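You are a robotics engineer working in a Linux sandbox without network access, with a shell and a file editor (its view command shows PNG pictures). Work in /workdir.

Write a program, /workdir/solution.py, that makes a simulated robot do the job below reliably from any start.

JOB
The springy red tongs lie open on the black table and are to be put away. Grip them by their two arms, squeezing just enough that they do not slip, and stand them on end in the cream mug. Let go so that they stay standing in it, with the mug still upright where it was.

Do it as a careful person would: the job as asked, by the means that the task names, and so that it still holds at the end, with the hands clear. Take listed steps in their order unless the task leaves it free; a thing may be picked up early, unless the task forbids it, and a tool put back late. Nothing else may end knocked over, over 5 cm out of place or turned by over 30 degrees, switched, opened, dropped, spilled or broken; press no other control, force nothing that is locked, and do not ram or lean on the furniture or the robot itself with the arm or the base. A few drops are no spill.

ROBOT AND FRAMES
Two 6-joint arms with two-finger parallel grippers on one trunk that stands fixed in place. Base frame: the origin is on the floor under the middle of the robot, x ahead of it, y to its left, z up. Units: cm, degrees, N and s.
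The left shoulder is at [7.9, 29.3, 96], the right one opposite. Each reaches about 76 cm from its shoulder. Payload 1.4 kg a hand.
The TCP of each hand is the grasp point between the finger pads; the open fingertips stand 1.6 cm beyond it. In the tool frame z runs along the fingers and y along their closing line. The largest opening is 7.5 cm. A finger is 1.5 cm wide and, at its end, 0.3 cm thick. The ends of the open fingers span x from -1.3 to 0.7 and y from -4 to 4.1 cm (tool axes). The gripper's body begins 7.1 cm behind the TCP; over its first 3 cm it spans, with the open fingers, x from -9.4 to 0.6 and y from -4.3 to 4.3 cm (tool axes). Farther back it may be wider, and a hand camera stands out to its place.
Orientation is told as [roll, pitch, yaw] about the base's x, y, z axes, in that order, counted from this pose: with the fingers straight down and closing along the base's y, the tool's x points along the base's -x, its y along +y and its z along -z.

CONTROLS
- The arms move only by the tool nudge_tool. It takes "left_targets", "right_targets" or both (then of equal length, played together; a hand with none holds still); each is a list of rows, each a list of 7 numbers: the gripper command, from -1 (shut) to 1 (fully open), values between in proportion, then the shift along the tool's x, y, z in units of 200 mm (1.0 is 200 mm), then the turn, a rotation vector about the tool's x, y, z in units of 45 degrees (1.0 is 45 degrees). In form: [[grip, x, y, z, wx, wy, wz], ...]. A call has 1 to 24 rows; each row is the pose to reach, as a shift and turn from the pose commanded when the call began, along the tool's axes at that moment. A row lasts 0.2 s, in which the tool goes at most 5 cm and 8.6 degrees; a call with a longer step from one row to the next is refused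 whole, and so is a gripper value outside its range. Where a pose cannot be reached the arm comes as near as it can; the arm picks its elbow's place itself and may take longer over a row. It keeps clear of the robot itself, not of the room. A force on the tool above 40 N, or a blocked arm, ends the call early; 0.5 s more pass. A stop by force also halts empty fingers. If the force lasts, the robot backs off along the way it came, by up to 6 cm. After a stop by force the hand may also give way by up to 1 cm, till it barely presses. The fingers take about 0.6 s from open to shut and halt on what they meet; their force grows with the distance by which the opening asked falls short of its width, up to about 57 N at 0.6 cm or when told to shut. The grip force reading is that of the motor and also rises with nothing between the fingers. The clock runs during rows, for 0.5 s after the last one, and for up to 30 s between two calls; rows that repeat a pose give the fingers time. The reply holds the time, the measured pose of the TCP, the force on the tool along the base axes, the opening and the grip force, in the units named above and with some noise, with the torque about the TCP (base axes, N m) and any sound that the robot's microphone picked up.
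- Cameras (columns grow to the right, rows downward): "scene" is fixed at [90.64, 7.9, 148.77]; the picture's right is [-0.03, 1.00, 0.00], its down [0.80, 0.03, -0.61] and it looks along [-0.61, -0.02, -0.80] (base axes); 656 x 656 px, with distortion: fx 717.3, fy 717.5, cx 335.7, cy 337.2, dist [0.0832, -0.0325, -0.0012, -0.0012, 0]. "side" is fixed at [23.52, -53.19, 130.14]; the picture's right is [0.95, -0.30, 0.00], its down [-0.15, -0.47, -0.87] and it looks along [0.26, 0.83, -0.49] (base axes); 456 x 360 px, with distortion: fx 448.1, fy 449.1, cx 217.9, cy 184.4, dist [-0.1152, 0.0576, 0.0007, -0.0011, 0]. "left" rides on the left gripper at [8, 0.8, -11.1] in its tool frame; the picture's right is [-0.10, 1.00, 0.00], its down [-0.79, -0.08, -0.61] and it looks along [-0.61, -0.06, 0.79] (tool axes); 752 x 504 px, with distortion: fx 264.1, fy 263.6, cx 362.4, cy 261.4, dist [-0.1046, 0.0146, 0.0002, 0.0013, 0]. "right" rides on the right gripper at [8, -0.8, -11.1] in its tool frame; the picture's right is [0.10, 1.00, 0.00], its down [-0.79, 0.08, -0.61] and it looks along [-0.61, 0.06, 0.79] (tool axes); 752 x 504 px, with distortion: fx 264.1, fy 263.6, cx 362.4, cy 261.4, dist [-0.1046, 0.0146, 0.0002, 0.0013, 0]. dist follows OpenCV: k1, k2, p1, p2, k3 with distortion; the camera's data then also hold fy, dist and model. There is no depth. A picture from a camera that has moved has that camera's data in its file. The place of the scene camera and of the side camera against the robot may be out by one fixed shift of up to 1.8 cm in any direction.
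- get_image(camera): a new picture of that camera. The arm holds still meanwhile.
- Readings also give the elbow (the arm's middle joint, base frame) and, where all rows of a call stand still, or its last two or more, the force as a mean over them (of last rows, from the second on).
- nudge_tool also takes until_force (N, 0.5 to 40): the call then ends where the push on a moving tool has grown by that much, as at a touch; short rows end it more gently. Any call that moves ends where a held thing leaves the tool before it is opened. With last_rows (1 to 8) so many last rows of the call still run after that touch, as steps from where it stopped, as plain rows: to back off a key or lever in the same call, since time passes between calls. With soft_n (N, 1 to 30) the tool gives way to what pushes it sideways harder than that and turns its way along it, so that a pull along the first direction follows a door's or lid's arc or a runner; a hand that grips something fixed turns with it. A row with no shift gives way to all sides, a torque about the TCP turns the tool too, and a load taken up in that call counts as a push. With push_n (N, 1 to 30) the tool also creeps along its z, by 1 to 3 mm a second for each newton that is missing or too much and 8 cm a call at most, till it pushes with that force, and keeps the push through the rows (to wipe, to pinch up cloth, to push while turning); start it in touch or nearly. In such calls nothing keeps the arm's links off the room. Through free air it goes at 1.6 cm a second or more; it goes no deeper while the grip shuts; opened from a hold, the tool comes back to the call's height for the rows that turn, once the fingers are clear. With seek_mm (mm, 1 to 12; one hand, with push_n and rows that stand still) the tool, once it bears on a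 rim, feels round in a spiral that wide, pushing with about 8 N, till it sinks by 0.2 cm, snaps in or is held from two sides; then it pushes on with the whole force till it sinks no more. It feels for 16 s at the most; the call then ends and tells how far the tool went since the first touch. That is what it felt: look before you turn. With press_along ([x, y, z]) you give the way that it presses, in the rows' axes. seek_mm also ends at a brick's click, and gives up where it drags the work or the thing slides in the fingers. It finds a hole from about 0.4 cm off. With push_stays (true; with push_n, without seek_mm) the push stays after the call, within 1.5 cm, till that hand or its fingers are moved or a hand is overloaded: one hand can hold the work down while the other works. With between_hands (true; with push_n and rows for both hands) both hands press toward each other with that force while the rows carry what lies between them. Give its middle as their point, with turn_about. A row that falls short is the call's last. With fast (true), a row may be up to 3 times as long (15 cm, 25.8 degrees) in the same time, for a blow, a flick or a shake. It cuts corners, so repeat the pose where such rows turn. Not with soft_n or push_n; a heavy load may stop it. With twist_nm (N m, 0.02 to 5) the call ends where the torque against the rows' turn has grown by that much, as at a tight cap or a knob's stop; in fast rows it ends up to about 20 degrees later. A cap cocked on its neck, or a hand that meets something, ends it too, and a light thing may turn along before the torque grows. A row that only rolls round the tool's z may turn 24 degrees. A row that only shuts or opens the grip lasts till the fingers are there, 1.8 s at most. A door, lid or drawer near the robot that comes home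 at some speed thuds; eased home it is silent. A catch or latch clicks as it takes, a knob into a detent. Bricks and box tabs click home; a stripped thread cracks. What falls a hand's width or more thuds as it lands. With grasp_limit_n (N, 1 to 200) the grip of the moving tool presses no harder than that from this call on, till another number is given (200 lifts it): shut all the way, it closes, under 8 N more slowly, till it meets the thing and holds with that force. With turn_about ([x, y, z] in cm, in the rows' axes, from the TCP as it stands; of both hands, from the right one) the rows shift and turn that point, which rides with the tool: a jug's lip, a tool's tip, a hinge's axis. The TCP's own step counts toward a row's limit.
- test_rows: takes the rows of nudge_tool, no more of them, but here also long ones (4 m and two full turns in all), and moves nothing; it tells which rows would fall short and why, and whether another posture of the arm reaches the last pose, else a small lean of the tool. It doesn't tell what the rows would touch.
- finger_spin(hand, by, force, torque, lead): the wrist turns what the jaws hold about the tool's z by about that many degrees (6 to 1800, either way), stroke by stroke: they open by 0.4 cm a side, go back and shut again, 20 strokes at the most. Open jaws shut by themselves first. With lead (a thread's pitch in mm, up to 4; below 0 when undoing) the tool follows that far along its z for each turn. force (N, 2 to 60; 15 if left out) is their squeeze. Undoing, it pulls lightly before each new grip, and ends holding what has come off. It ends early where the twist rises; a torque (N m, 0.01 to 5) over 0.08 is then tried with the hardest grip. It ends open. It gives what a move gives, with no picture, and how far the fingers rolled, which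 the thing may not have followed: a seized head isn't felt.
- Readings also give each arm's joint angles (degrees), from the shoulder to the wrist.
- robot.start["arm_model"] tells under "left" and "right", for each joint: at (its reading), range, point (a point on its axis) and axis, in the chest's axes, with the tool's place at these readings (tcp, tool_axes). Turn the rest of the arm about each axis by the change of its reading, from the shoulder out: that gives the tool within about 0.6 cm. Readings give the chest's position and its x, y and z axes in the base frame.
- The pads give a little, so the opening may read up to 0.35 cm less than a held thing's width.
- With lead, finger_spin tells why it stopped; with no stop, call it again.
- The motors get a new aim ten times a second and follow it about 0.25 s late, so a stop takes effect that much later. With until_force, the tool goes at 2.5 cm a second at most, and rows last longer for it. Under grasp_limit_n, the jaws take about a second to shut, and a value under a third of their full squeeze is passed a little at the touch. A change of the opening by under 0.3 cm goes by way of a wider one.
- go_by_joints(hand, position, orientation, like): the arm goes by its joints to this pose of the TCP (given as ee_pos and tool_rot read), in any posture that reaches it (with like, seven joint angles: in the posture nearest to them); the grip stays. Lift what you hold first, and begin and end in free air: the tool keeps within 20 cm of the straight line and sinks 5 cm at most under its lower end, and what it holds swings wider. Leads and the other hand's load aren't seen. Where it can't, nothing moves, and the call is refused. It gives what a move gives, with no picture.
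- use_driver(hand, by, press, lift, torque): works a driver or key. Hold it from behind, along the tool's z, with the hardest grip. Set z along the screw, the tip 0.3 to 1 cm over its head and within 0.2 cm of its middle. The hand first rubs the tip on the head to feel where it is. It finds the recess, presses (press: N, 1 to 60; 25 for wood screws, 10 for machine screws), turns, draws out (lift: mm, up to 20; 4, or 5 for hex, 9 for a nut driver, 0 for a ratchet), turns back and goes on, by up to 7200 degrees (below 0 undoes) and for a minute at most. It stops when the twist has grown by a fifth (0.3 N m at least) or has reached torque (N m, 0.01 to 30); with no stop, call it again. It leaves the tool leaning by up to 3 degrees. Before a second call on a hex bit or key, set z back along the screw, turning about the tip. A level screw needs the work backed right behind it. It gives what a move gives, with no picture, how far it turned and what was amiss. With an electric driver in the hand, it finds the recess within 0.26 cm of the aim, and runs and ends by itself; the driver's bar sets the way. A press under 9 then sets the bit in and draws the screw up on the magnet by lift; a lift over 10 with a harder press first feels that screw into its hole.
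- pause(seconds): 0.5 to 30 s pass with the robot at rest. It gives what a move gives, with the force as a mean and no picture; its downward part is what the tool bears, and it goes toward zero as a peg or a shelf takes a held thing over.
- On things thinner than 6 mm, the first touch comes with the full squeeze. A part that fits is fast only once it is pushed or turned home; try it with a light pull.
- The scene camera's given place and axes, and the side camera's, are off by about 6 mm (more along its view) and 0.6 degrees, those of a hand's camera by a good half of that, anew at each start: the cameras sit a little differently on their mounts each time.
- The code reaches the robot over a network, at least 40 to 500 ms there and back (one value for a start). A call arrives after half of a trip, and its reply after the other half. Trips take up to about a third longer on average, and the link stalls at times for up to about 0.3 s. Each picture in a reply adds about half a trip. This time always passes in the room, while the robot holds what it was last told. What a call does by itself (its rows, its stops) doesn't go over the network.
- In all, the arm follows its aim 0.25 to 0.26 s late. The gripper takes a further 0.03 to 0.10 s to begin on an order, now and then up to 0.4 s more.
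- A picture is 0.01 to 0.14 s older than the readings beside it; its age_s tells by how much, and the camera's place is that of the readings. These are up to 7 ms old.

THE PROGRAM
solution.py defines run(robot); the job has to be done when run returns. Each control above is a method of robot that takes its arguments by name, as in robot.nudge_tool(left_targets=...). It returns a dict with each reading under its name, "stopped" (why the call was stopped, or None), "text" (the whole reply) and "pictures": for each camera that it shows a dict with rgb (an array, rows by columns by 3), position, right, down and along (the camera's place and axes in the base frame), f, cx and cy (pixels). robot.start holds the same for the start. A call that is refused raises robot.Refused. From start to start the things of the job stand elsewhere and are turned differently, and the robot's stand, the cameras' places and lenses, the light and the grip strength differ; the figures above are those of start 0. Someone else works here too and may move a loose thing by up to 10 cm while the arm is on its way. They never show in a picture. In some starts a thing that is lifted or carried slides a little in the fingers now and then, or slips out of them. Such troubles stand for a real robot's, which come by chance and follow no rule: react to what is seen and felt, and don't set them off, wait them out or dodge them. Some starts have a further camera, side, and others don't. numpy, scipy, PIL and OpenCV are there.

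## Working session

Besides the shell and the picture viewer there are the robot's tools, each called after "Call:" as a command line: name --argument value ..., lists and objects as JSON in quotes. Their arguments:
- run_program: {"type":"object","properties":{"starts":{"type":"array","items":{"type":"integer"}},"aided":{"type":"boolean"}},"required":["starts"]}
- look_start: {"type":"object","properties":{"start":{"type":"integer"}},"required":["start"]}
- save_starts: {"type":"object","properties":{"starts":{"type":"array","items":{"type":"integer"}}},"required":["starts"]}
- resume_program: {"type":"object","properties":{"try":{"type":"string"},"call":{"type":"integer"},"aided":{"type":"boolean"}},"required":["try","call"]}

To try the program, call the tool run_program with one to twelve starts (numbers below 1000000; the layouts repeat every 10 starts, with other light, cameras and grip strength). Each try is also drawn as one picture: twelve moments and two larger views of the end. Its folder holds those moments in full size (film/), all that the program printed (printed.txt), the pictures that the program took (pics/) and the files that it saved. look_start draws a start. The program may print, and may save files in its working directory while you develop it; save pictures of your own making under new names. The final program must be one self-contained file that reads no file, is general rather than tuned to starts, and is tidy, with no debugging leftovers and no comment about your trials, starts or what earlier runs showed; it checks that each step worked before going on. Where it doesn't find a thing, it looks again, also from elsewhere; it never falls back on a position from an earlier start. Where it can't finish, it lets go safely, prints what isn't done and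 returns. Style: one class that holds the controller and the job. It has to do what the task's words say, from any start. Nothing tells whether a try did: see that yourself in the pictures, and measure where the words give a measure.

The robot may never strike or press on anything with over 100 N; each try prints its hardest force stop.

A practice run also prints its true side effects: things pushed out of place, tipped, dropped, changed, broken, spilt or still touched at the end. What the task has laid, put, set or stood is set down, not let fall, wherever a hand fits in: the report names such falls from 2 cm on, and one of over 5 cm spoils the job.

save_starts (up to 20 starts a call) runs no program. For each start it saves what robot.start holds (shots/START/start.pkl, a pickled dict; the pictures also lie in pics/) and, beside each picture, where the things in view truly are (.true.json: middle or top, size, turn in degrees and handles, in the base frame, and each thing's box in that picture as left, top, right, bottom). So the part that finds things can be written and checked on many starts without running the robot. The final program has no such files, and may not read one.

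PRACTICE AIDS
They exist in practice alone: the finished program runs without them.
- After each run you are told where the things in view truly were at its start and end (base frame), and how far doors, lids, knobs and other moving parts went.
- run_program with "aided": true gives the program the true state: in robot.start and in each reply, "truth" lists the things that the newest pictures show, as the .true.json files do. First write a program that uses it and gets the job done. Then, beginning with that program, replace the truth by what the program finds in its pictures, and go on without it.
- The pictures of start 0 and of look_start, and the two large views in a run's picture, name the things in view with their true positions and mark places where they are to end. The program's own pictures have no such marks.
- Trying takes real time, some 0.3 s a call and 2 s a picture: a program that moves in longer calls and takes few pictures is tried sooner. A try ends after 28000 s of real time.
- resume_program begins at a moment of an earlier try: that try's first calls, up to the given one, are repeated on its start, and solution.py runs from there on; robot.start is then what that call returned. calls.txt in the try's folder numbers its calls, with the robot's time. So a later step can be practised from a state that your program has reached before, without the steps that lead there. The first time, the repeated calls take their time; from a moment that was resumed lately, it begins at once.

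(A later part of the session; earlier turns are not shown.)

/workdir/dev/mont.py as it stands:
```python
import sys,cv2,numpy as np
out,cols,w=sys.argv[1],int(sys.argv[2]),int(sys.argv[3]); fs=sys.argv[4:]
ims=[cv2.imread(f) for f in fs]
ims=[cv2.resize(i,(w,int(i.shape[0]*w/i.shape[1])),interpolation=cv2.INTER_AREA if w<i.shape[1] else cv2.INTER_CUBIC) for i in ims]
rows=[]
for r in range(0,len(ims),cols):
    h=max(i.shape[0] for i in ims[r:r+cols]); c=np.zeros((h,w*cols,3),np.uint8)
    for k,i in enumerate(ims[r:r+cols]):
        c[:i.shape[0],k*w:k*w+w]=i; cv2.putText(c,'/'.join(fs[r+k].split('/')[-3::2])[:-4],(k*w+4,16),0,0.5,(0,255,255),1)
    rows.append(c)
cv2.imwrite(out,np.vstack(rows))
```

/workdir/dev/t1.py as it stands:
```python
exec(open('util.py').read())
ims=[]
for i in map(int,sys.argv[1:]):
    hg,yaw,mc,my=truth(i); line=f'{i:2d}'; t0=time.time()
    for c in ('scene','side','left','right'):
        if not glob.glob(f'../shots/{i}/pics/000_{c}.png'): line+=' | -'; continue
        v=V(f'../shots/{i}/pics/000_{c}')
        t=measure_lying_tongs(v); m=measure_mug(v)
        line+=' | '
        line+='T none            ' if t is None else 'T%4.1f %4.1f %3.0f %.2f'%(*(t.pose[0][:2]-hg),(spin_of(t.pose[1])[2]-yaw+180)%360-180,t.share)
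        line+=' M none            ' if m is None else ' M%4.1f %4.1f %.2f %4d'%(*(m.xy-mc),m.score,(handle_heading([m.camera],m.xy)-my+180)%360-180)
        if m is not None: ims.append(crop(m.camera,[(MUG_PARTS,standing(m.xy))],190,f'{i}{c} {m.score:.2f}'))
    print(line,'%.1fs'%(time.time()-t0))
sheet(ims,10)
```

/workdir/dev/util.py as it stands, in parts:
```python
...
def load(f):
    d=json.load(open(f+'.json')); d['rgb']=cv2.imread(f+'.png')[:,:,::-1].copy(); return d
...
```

```bash
cd /workdir/dev; cat base.py; cat e2.py; cat ../runs/004*/printed.txt | cut -c1-220 | head -120
```

```text
class Dev:
    def __init__(s,robot):
        s.r=robot; s.last=robot.start; s.arms={h:Arm(robot.start,h) for h in ('left','right')}; s.grip={'left':1.,'right':1.}
    def pose(s,h): return np.array(s.last[h+'_ee_pos']),rpy2R(s.last[h+'_tool_rot'])
    def q(s,h): return np.array(s.last[h+'_joint angles'])[J]
    def show(s,h,tag=''):
        l=s.last
        print(tag,'t',l['time_s'],l[h+'_ee_pos'],l[h+'_tool_rot'],'F',l[h+'_contact_force'],'op',l[h+'_opening'],'gf',l[h+'_grip_force'],'stop',l['stopped'],list(l.get('pictures',{})))
    def truth(s):
        t=s.last.get('truth'); t=t['things'] if isinstance(t,dict) else t
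        for x in t or []:
            if x['name'] in('tongs','mug'): print('   ',{k:v for k,v in x.items() if k!='box'})
    def play(s,h,poses,**kw):
        p0,R0_=s.pose(h)
        rows=[[s.grip[h],*(R0_.T@(p-p0)/20),*(Rot.from_matrix(R0_.T@R).as_rotvec(degrees=True)/45)] for p,R in poses]
        s.last=s.r.nudge_tool(**{h+'_targets':[[float(v) for v in r] for r in rows]},**kw)
    def line(s,h,p,R,step=2.5,**kw):
        p0,R0_=s.pose(h); w=Rot.from_matrix(R@R0_.T).as_rotvec()
        n=int(max(1,np.ceil(np.linalg.norm(p-p0)/step),np.ceil(np.degrees(np.linalg.norm(w))/7)))
        s.play(h,[(p0+(p-p0)*k/n,Rot.from_rotvec(w*k/n).as_matrix()@R0_) for k in range(1,n+1)],**kw)
    def joints(s,h,p,R):
        a=s.arms[h]; q1=aik(h,p,R); q0=s.q(h)
        n=1
        while True:
            P=[a.fk(q0+(q1-q0)*k/n) for k in range(n+1)]
            if all(np.linalg.norm(A[0]-B[0])<4 and Rot.from_matrix(A[1].T@B[1]).magnitude()<np.radians(7.5) for A,B in zip(P,P[1:])): break
            n+=1
        P=P[1:]
        while P: s.play(h,P[:24]); P=P[24:]
    def hold(s,h,g,n=1,**kw):
        s.grip[h]=g; s.last=s.r.nudge_tool(**{h+'_targets':[[g,0,0,0,0,0,0]]*n},**kw)
    def pics(s,*c):
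        for k in c: s.last={**s.last,**s.r.get_image(camera=k)}
def aik(h,p,R):
    sg=1 if h=='left' else -1
    W=p-16.63*R[:,2]-4.4*R[:,0]
    d=W[:2]-np.array([6,30*sg]); az=np.arctan2(d[1],d[0])
    n=np.array([-np.sin(az),np.cos(az),0]); r=np.array([np.cos(az),np.sin(az),0])
    z=R[:,2]; zp=z-(z@n)*n; zp/=np.linalg.norm(zp)
    P4=W-7.4*zp; x=(P4[:2]-[6,30*sg])@r[:2]-2; y=P4[2]-96
    L1=26.4; L2=np.hypot(24.5,6); D=np.hypot(x,y)
    c=(D*D-L1*L1-L2*L2)/(2*L1*L2)
    if abs(c)>1: return None
    e=np.arccos(c); q2=np.arctan2(x,y)-np.arctan2(L2*np.sin(e),L1+L2*np.cos(e)); q3=e+np.arctan2(6,24.5)
    q4=np.arctan2(zp@r,zp[2])-q2-q3; q4=(q4+np.pi)%(2*np.pi)-np.pi
    q5=90+sg*np.degrees(np.arcsin(z@n))
    y0=n-(z@n)*z; y0/=np.linalg.norm(y0)
    q6=-sg*np.degrees(np.arctan2(np.cross(y0,R[:,1])@z,y0@R[:,1]))
    return np.array([-sg*np.degrees(az),np.degrees(q2),np.degrees(q3),np.degrees(q4),q5,q6])
def tong(d):
    T=d.last['truth']; return [x for x in T if x['name']=='tongs'][0]
def run(robot):
    d=Dev(robot); h='left'
    for n,s in enumerate((8,9.5,11)):
        t=tong(d)
        y=np.radians(t['yaw']); u=np.array([np.cos(y),np.sin(y),0]); g=np.array(t['handles'][0])+(s-6.0)*u; dn=np.array([0,0,-1.])
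        ar=np.radians(5); z=np.cos(ar)*dn+np.sin(ar)*u; x=(np.cos(ar)*u-np.sin(ar)*dn); R=np.c_[x,np.cross(z,x),z]
        d.joints(h,g+[0,0,5],R); d.line(h,g+[0,0,0.6],R,step=1.); d.line(h,g+[0,0,0.6],R,step=1.); d.show(h,f'down s={s}')
        for k in range(3):
            d.hold(h,-1,3,grasp_limit_n=12); d.show(h,'close')
        d.line(h,g+[0,0,6],R,step=1.5); d.pics('left'); t=tong(d); print('lift',t['centre'],t['tilt'],t['foot_top_z'],t['handles'])
        for f in (10,8,7,6,5,4,3,2):
            d.hold(h,-1,4,grasp_limit_n=f); d.pics('left'); t=tong(d); print(' f',f,d.last[h+'_grip_force'],d.last[h+'_opening'],t['tilt'],t['foot_top_z'],t['handles'],d.last['stopped'])
            if t['tilt']>8 or t['foot_top_z'][0]<77: break
        d.line(h,g+[0,0,0.8],R,step=1); d.hold(h,1,3); d.line(h,g+[0,0,6],R); d.pics('left')
down s=8 t 4.6 [44.8, 12.69, 77.98] [-0.2, 5.1, 22.1] F [-5.8, 2.3, 1.9] op 7.47 gf 0.2 stop None []
close t 10.7 [44.61, 12.67, 77.71] [-0.1, 5.7, 22.2] F [-4.5, 1.8, 0.0] op 1.31 gf 11.6 stop None []
close t 12.1 [44.61, 12.67, 77.71] [-0.1, 5.7, 22.2] F [-4.3, 2.0, -0.5] op 1.31 gf 11.6 stop None []
close t 13.4 [44.61, 12.67, 77.71] [-0.1, 5.7, 22.2] F [-5.0, 1.5, -0.1] op 1.31 gf 12.1 stop None []
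lift [44.1, 13.2, 82.1] 1 [80.5, 83.7] [[46.0, 14.9, 82.1]]
 f 10 11.2 1.31 1 [80.5, 83.7] [[46.1, 14.9, 82.1]] None
 f 8 11.4 1.31 1 [80.5, 83.7] [[46.1, 14.9, 82.1]] None
 f 7 11.5 1.31 1 [80.6, 83.7] [[46.1, 14.9, 82.1]] None
 f 6 6.9 1.32 1 [80.6, 83.8] [[46.1, 14.9, 82.2]] None
 f 5 6.1 1.32 1 [80.7, 83.8] [[46.1, 14.9, 82.2]] None
 f 4 6.7 1.32 1 [80.7, 83.7] [[46.1, 14.9, 82.2]] None
 f 3 7.4 1.32 1 [80.7, 83.7] [[46.1, 14.9, 82.2]] None
 f 2 6.5 1.36 1 [81.0, 84.0] [[46.2, 14.9, 82.5]] None
down s=9.5 t 38.7 [43.56, 12.4, 77.84] [0.3, 5.3, 23.2] F [-5.0, 2.4, 0.8] op 7.43 gf 0.2 stop None []
close t 44.6 [43.69, 12.33, 77.78] [0.0, 5.3, 22.9] F [-0.3, 0.0, 0.7] op 1.25 gf 11.1 stop None []
close t 45.9 [43.69, 12.33, 77.78] [0.0, 5.3, 22.9] F [-1.7, -0.2, 1.3] op 1.25 gf 12.1 stop None []
close t 47.2 [43.69, 12.33, 77.78] [0.0, 5.3, 22.9] F [-1.0, 1.1, 1.5] op 1.25 gf 11.3 stop None []
lift [44.5, 13.4, 81.8] 1 [80.1, 83.4] [[46.4, 15.1, 81.7]]
 f 10 10.9 1.25 1 [80.1, 83.4] [[46.4, 15.1, 81.8]] None
 f 8 11.2 1.25 1 [80.1, 83.4] [[46.4, 15.1, 81.8]] None
 f 7 11.5 1.25 1 [80.1, 83.5] [[46.5, 15.1, 81.8]] None
 f 6 7.1 1.26 1 [80.2, 83.5] [[46.5, 15.1, 81.8]] None
 f 5 6.3 1.26 1 [80.2, 83.5] [[46.5, 15.1, 81.8]] None
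 f 4 6.4 1.26 1 [80.2, 83.5] [[46.5, 15.1, 81.8]] None
 f 3 6.4 1.26 1 [80.2, 83.5] [[46.5, 15.1, 81.8]] None
 f 2 6.5 1.26 1 [80.2, 83.5] [[46.5, 15.1, 81.9]] None
down s=11 t 72.3 [42.46, 12.17, 78.03] [-0.1, 4.9, 22.8] F [1.2, 0.6, 1.9] op 7.51 gf 0.2 stop None []
close t 78.4 [42.31, 12.16, 77.82] [-0.1, 5.3, 22.5] F [2.6, -0.8, 0.5] op 1.19 gf 21.6 stop None []
close t 79.7 [42.31, 12.16, 77.82] [-0.1, 5.3, 22.5] F [2.7, -0.3, 1.7] op 1.19 gf 21.8 stop None []
close t 81.1 [42.31, 12.16, 77.82] [-0.1, 5.3, 22.5] F [2.5, 0.0, 1.2] op 1.19 gf 21.4 stop None []
lift [44.7, 13.8, 81.6] 1 [79.9, 83.3] [[46.6, 15.5, 81.5]]
 f 10 21.3 1.19 1 [79.9, 83.3] [[46.6, 15.5, 81.6]] None
 f 8 21.4 1.19 1 [79.9, 83.3] [[46.6, 15.5, 81.6]] None
 f 7 21.8 1.19 1 [79.9, 83.3] [[46.6, 15.5, 81.6]] None
 f 6 21.2 1.19 1 [79.9, 83.3] [[46.6, 15.5, 81.6]] None
 f 5 21.5 1.19 1 [80.0, 83.3] [[46.6, 15.5, 81.6]] None
 f 4 21.5 1.19 1 [80.0, 83.3] [[46.6, 15.5, 81.6]] None
 f 3 21.2 1.19 1 [80.0, 83.4] [[46.6, 15.5, 81.6]] None
 f 2 21.4 1.19 1 [80.0, 83.4] [[46.7, 15.5, 81.7]] None
down s=8 t 4.7 [44.98, 12.28, 77.91] [-0.2, 4.9, 33.2] F [1.6, -0.6, 1.3] op 7.48 gf 0.0 stop None []
close t 10.9 [45.0, 12.19, 77.79] [-0.5, 5.3, 33.2] F [0.4, -0.8, 0.9] op 1.31 gf 9.9 stop None []
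close t 12.3 [45.0, 12.19, 77.79] [-0.5, 5.3, 33.2] F [-0.5, -0.8, 1.0] op 1.31 gf 9.6 stop None []
close t 13.7 [45.0, 12.19, 77.79] [-0.5, 5.3, 33.2] F [0.2, -0.6, 0.8] op 1.31 gf 9.2 stop None []
lift [44.6, 12.5, 81.4] 2 [79.7, 83.2] [[46.2, 14.4, 81.4]]
 f 10 9.8 1.31 2 [79.7, 83.2] [[46.2, 14.4, 81.5]] None
 f 8 9.6 1.31 2 [79.7, 83.2] [[46.2, 14.4, 81.5]] None
 f 7 9.1 1.31 2 [79.8, 83.2] [[46.2, 14.4, 81.5]] None
 f 6 9.7 1.31 2 [79.8, 83.2] [[46.2, 14.4, 81.5]] None
 f 5 6.7 1.32 2 [79.8, 83.2] [[46.2, 14.4, 81.5]] None
 f 4 6.8 1.32 2 [79.8, 83.2] [[46.3, 14.4, 81.5]] None
 f 3 6.4 1.32 2 [79.9, 83.2] [[46.3, 14.4, 81.6]] None
 f 2 6.7 1.32 2 [79.9, 83.2] [[46.3, 14.4, 81.6]] None
down s=9.5 t 41.4 [44.2, 11.49, 77.96] [0.0, 5.1, 31.8] F [2.6, -0.6, 0.9] op 7.53 gf 0.0 stop None []
close t 47.4 [44.33, 11.31, 77.92] [-0.4, 5.1, 32.2] F [-0.4, 0.0, 0.8] op 1.24 gf 9.2 stop None []
close t 48.8 [44.33, 11.31, 77.91] [-0.4, 5.1, 32.2] F [-0.3, 0.2, 0.7] op 1.24 gf 9.1 stop None []
close t 50.2 [44.33, 11.31, 77.91] [-0.4, 5.1, 32.2] F [-0.5, 0.4, 1.3] op 1.24 gf 9.5 stop None []
lift [45.0, 12.5, 81.5] 2 [79.7, 83.2] [[46.6, 14.4, 81.5]]
 f 10 9.3 1.24 2 [79.7, 83.3] [[46.6, 14.4, 81.5]] None
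 f 8 9.5 1.24 2 [79.7, 83.3] [[46.6, 14.4, 81.5]] None
 f 7 9.0 1.24 2 [79.7, 83.3] [[46.6, 14.4, 81.5]] None
 f 6 10.0 1.24 2 [79.8, 83.3] [[46.7, 14.4, 81.5]] None
 f 5 9.2 1.24 2 [79.8, 83.3] [[46.7, 14.4, 81.5]] None
 f 4 7.2 1.25 3 [79.8, 83.3] [[46.6, 14.5, 81.6]] None
 f 3 6.0 1.25 2 [79.8, 83.4] [[46.6, 14.5, 81.6]] None
 f 2 5.8 1.25 2 [79.8, 83.4] [[46.6, 14.5, 81.6]] None
down s=11 t 77.8 [43.58, 10.28, 78.07] [-0.4, 5.0, 32.1] F [-3.0, 0.3, 2.1] op 7.49 gf 0.1 stop None []
close t 83.8 [43.58, 10.14, 77.84] [-0.4, 5.1, 32.4] F [0.8, 0.4, 0.8] op 1.19 gf 22.5 stop None []
close t 85.2 [43.58, 10.14, 77.84] [-0.4, 5.1, 32.4] F [-0.4, -0.6, 0.6] op 1.19 gf 21.8 stop None []
close t 86.7 [43.58, 10.14, 77.84] [-0.4, 5.1, 32.4] F [-0.6, -0.3, 0.1] op 1.18 gf 22.0 stop None []
lift [45.6, 12.1, 81.5] 2 [79.7, 83.3] [[47.2, 14.1, 81.5]]
 f 10 22.2 1.18 2 [79.7, 83.3] [[47.3, 14.1, 81.5]] None
 f 8 22.1 1.18 2 [79.8, 83.3] [[47.3, 14.1, 81.5]] None
 f 7 21.7 1.18 2 [79.8, 83.3] [[47.3, 14.1, 81.5]] None
 f 6 22.1 1.18 2 [79.8, 83.3] [[47.3, 14.1, 81.6]] None
 f 5 22.3 1.18 2 [79.8, 83.4] [[47.3, 14.1, 81.6]] None
 f 4 22.4 1.18 2 [79.8, 83.4] [[47.3, 14.1, 81.6]] None
 f 3 22.1 1.18 2 [79.9, 83.4] [[47.3, 14.1, 81.6]] None
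 f 2 21.9 1.18 2 [79.9, 83.4] [[47.3, 14.0, 81.6]] None
```

View /workdir/start0/pics/000_scene.png

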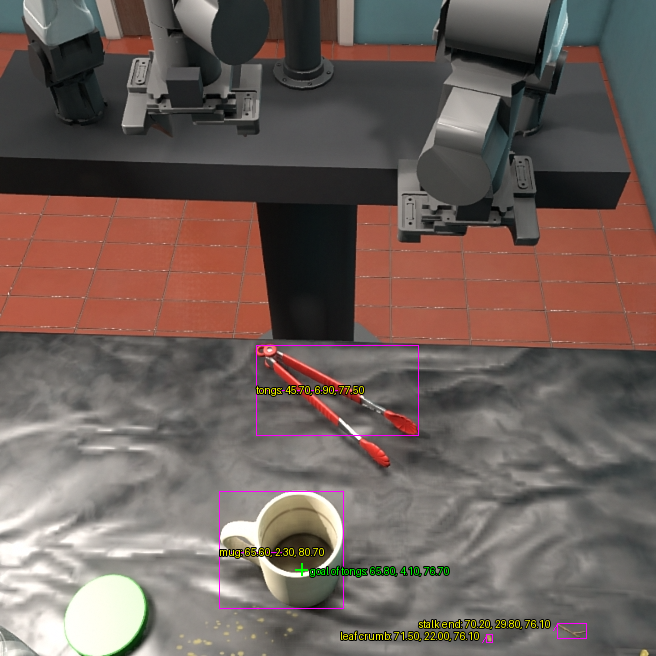

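```bash
cd /workdir/dev; python3 t1.py $(seq 0 19); python3 t2.py $(seq 0 9); cat ../shots/0/pics/000_scene.true.json | head -80
```

```text
 0 | T-0.3 -0.4  -0 0.99 M-0.5 -0.6 0.90   -3 | T-0.9 -0.5   0 0.91 M-1.0 -0.4 0.95    7 | T 0.6 -0.6   0 0.77 M-0.0 -0.2 0.44   97 | T 0.3 -1.8  -3 0.58 M-0.2 -3.2 0.97  -33 1.9s
 1 | T 0.3 -0.7   0 0.95 M 0.1  0.1 0.89   -1 | T-0.3 -1.0   0 0.99 M-0.6 -1.2 0.90    9 | T-0.5 -2.6  -1 0.86 M-1.3 -1.2 0.89  -11 | T none             M-0.8  0.4 0.97 -131 1.6s
 2 | T 1.0  0.5   1 0.94 M 1.1  0.3 0.85    7 | T 0.4  0.0   0 0.94 M 0.2  0.3 0.74  167 | T-0.2 -1.2  -0 0.53 M-1.4 -1.9 0.60 -173 | T none             M 4.1  0.3 0.73  -13 2.4s
 3 | T 0.5 -0.6  -0 0.96 M 0.5 -0.7 0.91    0 | T 0.5 -2.0   1 0.89 M-0.3 -0.3 0.87    0 | T-1.5 -0.7  -5 0.80 M none             | T 0.0  0.6  -2 0.52 M 3.9  2.9 0.76  -10 2.1s
 4 | T 1.8  0.4   0 0.95 M 1.7 -0.0 0.78   -1 | T 0.2 -1.7  -0 0.86 M 0.1  0.2 0.86  129 | T none             M 1.5  0.7 0.91  149 | T none             M-0.2  1.9 0.95  -51 1.9s
 5 | T-0.3 -0.5  -0 0.92 M-0.1 -0.3 0.95    1 | T-0.5 -0.1   0 0.95 M 0.0  0.3 0.96  171 | T 0.7 -0.6  -1 0.93 M-0.7 -0.1 0.92   -9 | T 1.5 -0.8  -1 0.64 M 1.9  0.4 0.80   -9 1.7s
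 6 | T 0.1  0.4  -0 0.93 M 0.2  0.6 0.94    1 | T 0.4 -0.6   0 0.92 M 0.1 -0.5 0.89   41 | T 0.7  1.6   0 0.94 M21.3 -11.2 0.52  -39 | T none             M 2.7 -4.1 0.68  171 2.2s
 7 | T 0.1  0.2   0 0.98 M 0.1 -0.1 0.89  -21 | T-1.1 -1.4   1 0.94 M-0.8 -1.3 0.87  169 | T 0.3 -0.0  -1 0.95 M-0.6  0.6 0.87   -1 | T none             M 0.5 -1.0 0.85  -11 1.7s
 8 | T 0.2 -0.1   0 0.99 M 0.4 -0.3 0.95    6 | T-0.5  0.1   0 0.90 M-0.3 -0.3 0.85   16 | T-0.5 -0.5   1 0.96 M-0.7 -0.1 0.79   -4 | T-0.4  0.6  -1 0.95 M-0.4  0.2 0.79   -4 1.6s
 9 | T 0.1  0.0  -1 0.93 M-0.2 -0.3 0.93    0 | T-1.9 -2.4  -0 0.91 M-0.8 -1.0 0.84   20 | T 0.5  2.3   0 0.92 M-0.0  0.4 0.64 -160 | T none             M 0.1 -1.0 0.87    0 1.9s
10 | T 0.1 -0.6   0 0.97 M-0.2 -0.5 0.90    7 | T 0.4  0.4   0 0.98 M 0.3  0.7 0.94    7 | T 1.1 -1.0   1 0.74 M20.0 -33.0 0.41  147 | T 0.9 -1.3  -4 0.55 M 2.6 -1.6 0.66 -123 2.2s
11 | T-1.3  0.1   0 0.91 M-1.2 -0.2 0.92 -141 | T 0.3 -1.4   0 0.89 M-0.3 -0.0 0.87   -1 | T-0.2  0.2  -1 0.93 M none             | T none             M-0.9  0.2 0.91 -121 1.8s
12 | T-0.5 -0.1   0 0.95 M 0.0 -0.4 0.87    7 | T-0.6 -1.9  -1 0.87 M-0.1 -1.0 0.88    7 | T-0.9 -0.8  -1 0.96 M-1.5 -1.3 0.90  -23 | T none             M-0.5  0.2 0.78  127 1.6s
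13 | T 0.9 -0.1  -0 0.94 M 0.8 -0.1 0.91    0 | T 0.3 -0.6  -0 0.89 M 0.6  0.0 0.88  -10 | T-3.7 -0.7  -2 0.68 M-4.8 -2.8 0.75    0 | T 0.6 -0.5  -2 0.71 M-0.8 -0.3 0.87  -10 1.8s
14 | T 0.5 -1.3  -1 0.97 M 1.2 -1.2 0.74   -1 | T-0.7 -0.5  -0 0.98 M-0.3 -0.1 0.82   -1 | T-0.1  0.0   1 0.91 M18.1 -27.2 0.43   89 | T none             M 1.2  1.9 0.80  -11 2.1s
15 | T 0.1  0.5  -1 0.96 M-0.0  0.9 0.94 -179 | T-0.4 -0.7   0 0.94 M 0.0 -1.1 0.93    1 | T 0.1 -0.8  -0 0.90 M-1.1 -0.0 0.91   -9 | T none             M-0.5  0.4 0.85   -9 1.4s
16 | T 0.8  0.1  -1 0.88 M 0.4  0.2 0.83    1 | T-0.4 -1.3  -1 0.91 M 0.1 -0.3 0.86    1 | T 1.4  2.3   1 0.87 M 0.6  0.4 0.39 -139 | T none             M 0.9 -0.7 0.79  131 1.7s
17 | T 0.6 -0.4   1 0.92 M 1.3 -0.3 0.95  159 | T 0.2 -0.7  -0 0.77 M-0.1 -0.1 0.97    9 | T-1.1 -0.9  -0 0.81 M-1.8 -0.4 0.86   -1 | T none             M 0.1 -1.0 0.94  -11 1.8s
18 | T-0.1 -1.1  -1 0.99 M-0.4 -0.8 0.93   -4 | T 0.3 -1.0   0 0.98 M-0.1 -0.6 0.85   -4 | T 0.2  0.3   1 0.75 M 0.5 -0.2 0.89    6 | T 0.4  1.0  -0 0.98 M 0.1  1.2 0.66   -4 1.8s
19 | T 1.5 -1.8   0 0.97 M 1.1 -2.0 0.97    0 | T-0.2 -0.7  -1 0.95 M-0.3 -1.1 0.87  -60 | T 0.9  1.8   1 0.97 M35.4 -62.9 0.30  120 | T-0.3 -1.4  -2 0.63 M-1.5 -1.0 0.64  150 2.0s
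(array([20.02, 30.02, 79.97, 40.  , 60.  , 50.  ]), np.float64(43.0011261718396)) 26.40163909789429 25.21933603128422 7.395222341303466 [ 4.4   0.   16.63]
(array([19.99, 29.99, 80.  , 40.  , 60.  , 50.  ]), np.float64(42.995048517224674)) 26.395127375926208 25.22716836418542 7.391750875534207 [ 4.4   0.   16.64]
(array([ 8.39, -0.  ,  0.65]), array([[ 0.98, -0.  ,  0.17],
       [-0.  , -1.  ,  0.  ],
       [ 0.17, -0.  , -0.98]])) (array([ 7.7 , -0.29,  1.09]), array([[-0.98,  0.  ,  0.17],
       [ 0.04,  0.97,  0.25],
       [-0.17,  0.26, -0.95]]))
0 edge 35.5 [np.float64(36.0), np.float64(37.5), np.float64(35.0)] 0 | left [ 1 10  0] 1.1 True | st 0.4 156.0 0.0 [ 23.  50.  93. -44.  89.  -0.] gap 2.2 | w [ 59. -18.  96.] 0.5s
1 edge 29.5 [np.float64(30.5), np.float64(30.5), np.float64(31.0)] 7 | left [  1 -25   0] 5.2 False rest [48.6 27.1] -120 | left [ 1 10  0] 1.0 True | st 0.4 144.0 0.0 [ 33.  49.  96. -45.  87.  -0.] gap 2.2 | w [ 54. -17.  99.] 0.7s
2 edge 42.0 [np.float64(41.5), np.float64(41.0), np.float64(41.5)] 0 | right [ 1  0 20] 4.8 True | st 1.1 162.0 -4.0 [ 20.  44. 116. -65. 128.   3.] gap 2.0 | w [57.  2. 96.] 0.4s
3 edge 41.0 [24.0, np.float64(39.0), np.float64(40.0)] 0 | left [ 1 15  0] 1.5 True | st 0.3 144.0 0.0 [ 32.  55.  79. -29.  86.  -1.] gap 2.4 | w [ 55. -23.  99.] 0.5s
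4 edge 37.5 [np.float64(36.5), np.float64(37.0), np.float64(38.5)] 0 | left [  1   0 -20] 4.6 True | st 0.7 150.0 -4.0 [ 34.  59.  83. -48.  94.   0.] gap 2.0 | w [ 58. -23.  96.] 0.5s
5 edge 36.0 [np.float64(35.5), np.float64(36.0), np.float64(37.5)] 0 | left [ 1  0 15] 3.7 True | st 1.0 108.0 -4.0 [ 40.  47. 110. -62.  59.  -2.] gap 2.0 | w [ 37. -24.  99.] 0.5s
6 edge 35.5 [np.float64(35.0), np.float64(36.5), np.float64(36.0)] 0 | left [  1 -20   0] 4.6 False rest [44.5 11.8] 90 | left [ 1 10  0] 1.1 True | st 0.5 150.0 0.0 [ 30.  42. 112. -53.  90.  -0.] gap 2.2 | w [ 52. -16.  99.] 0.7s
7 edge 31.5 [np.float64(30.5), np.float64(32.5), np.float64(32.0)] 0 | left [1 5 5] 1.8 True | st 1.0 108.0 -4.0 [ 30.  31. 135. -63.  49.  -8.] gap 2.1 | w [ 34. -13.  99.] 0.5s
8 edge 36.0 [np.float64(36.0), np.float64(36.0), np.float64(36.5)] 0 | left [ 1 10  5] 1.4 True | st 0.5 138.0 0.0 [ 46.  40. 115. -55.  94.   1.] gap 2.2 | w [ 44. -23.  99.] 0.5s
9 edge 30.0 [np.float64(29.5), np.float64(31.5), np.float64(30.0)] 0 | left [  1 -15   0] 4.5 False rest [45.  15.8] 90 | left [ 1 15  0] 1.2 True | st 0.4 150.0 0.0 [ 31.  30. 128. -53.  91.   0.] gap 2.4 | w [49. -9. 99.] 0.7s
{"time_s": 0.0, "things": [{"name": "tongs", "centre": [45.7, 6.9, 77.5], "size": [20.4, 3.8, 3.0], "yaw": 53.0, "tilt": 0, "foot_top_z": [76.0, 79.0], "handles": [[45.2, 4.4, 77.5]], "box": [256, 345, 418, 435]}, {"name": "used mug", "top": [65.8, 4.1, 76.7], "size": [5.1, 5.1], "yaw": -97.0}, {"name": "mug", "centre": [65.6, 2.3, 80.7], "size": [11.6, 7.8, 9.5], "yaw": -97.0, "tilt": 0, "foot_top_z": [76.0, 85.5], "handles": [[64.9, -3.0, 81.5]], "box": [219, 491, 343, 608]}, {"name": "leaf crumb", "centre": [71.5, 22.0, 76.1], "size": [0.7, 0.4, 0.1], "yaw": 30.0, "tilt": 0, "foot_top_z": [76.0, 76.1],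 "box": [486, 634, 492, 642]}, {"name": "stalk end", "centre": [70.2, 29.8, 76.1], "size": [2.4, 0.9, 0.2], "yaw": 60.0, "tilt": 0, "foot_top_z": [76.0, 76.2], "box": [557, 623, 586, 638]}]}
```

```bash
cd /workdir/dev; python3 mont.py a.png 4 456 $(for i in 0 1 2 3 4 5 6 7 8 9; do echo ../shots/$i/pics/000_side.png; done); cat ../runs/003*/calls.txt | cut -c1-200 | head -30; python3 - <<'E'
import pickle
s=pickle.load(open('../shots/0/start.pkl','rb'))
print(s.keys()); print(s['arm_model']['left']['range'], s['arm_model']['right']['range']); print({k:(v if k!='rgb' else v.shape) for k,v in s['pictures']['left'].items()})
E
```

```text
1 1.9 s nudge_tool
2 2.9 s nudge_tool
3 3.2 s get_image
4 3.7 s get_image
5 4.1 s get_image
6 5.7 s nudge_tool
7 6.7 s nudge_tool
8 7.0 s get_image
9 8.9 s nudge_tool
10 9.2 s get_image
11 9.7 s get_image
12 13.8 s nudge_tool
13 15.3 s nudge_tool
14 16.9 s nudge_tool
15 18.4 s nudge_tool
16 19.8 s nudge_tool
17 21.2 s nudge_tool
18 23.0 s nudge_tool
19 24.6 s nudge_tool
20 24.9 s get_image
21 25.4 s get_image
22 27.4 s nudge_tool
23 27.6 s get_image
24 28.1 s get_image
25 28.6 s get_image
26 31.1 s nudge_tool
27 31.4 s get_image
28 34.0 s nudge_tool
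29 34.3 s get_image
30 36.8 s nudge_tool
dict_keys(['stopped', 'text', 'time_s', 'left_ee_pos', 'left_tool_rot', 'left_contact_force', 'left_ft_torque', 'left_opening', 'left_grip_force', 'left_joint angles', 'left_elbow', 'right_ee_pos', 'right_tool_rot', 'right_contact_force', 'right_ft_torque', 'right_opening', 'right_grip_force', 'right_joint angles', 'right_elbow', 'chest position', 'chest axes', 'pictures', 'arm_model'])
[[-148.0, 173.0], [-88.0, 118.0], [0.0, 0.0], [2.0, 175.0], [-88.0, 88.0], [2.0, 178.0], [-118.0, 118.0]] [[-148.0, 173.0], [-88.0, 118.0], [0.0, 0.0], [2.0, 175.0], [-88.0, 88.0], [2.0, 178.0], [-118.0, 118.0]]
{'position': array([ 26.95,  19.02, 106.98]), 'right': array([0.1019, 0.9948, 0.0031]), 'down': array([ 0.7831, -0.0822,  0.6165]), 'along': array([ 0.6135, -0.0604, -0.7874]), 'f': 264.1, 'cx': 362.4, 'cy': 261.4, 'fy': 263.6, 'dist': array([-0.1046,  0.0146,  0.0002,  0.0013,  0.    ]), 'model': 'radial', 'age_s': 0.041, 'rgb': (504, 752, 3)}
```

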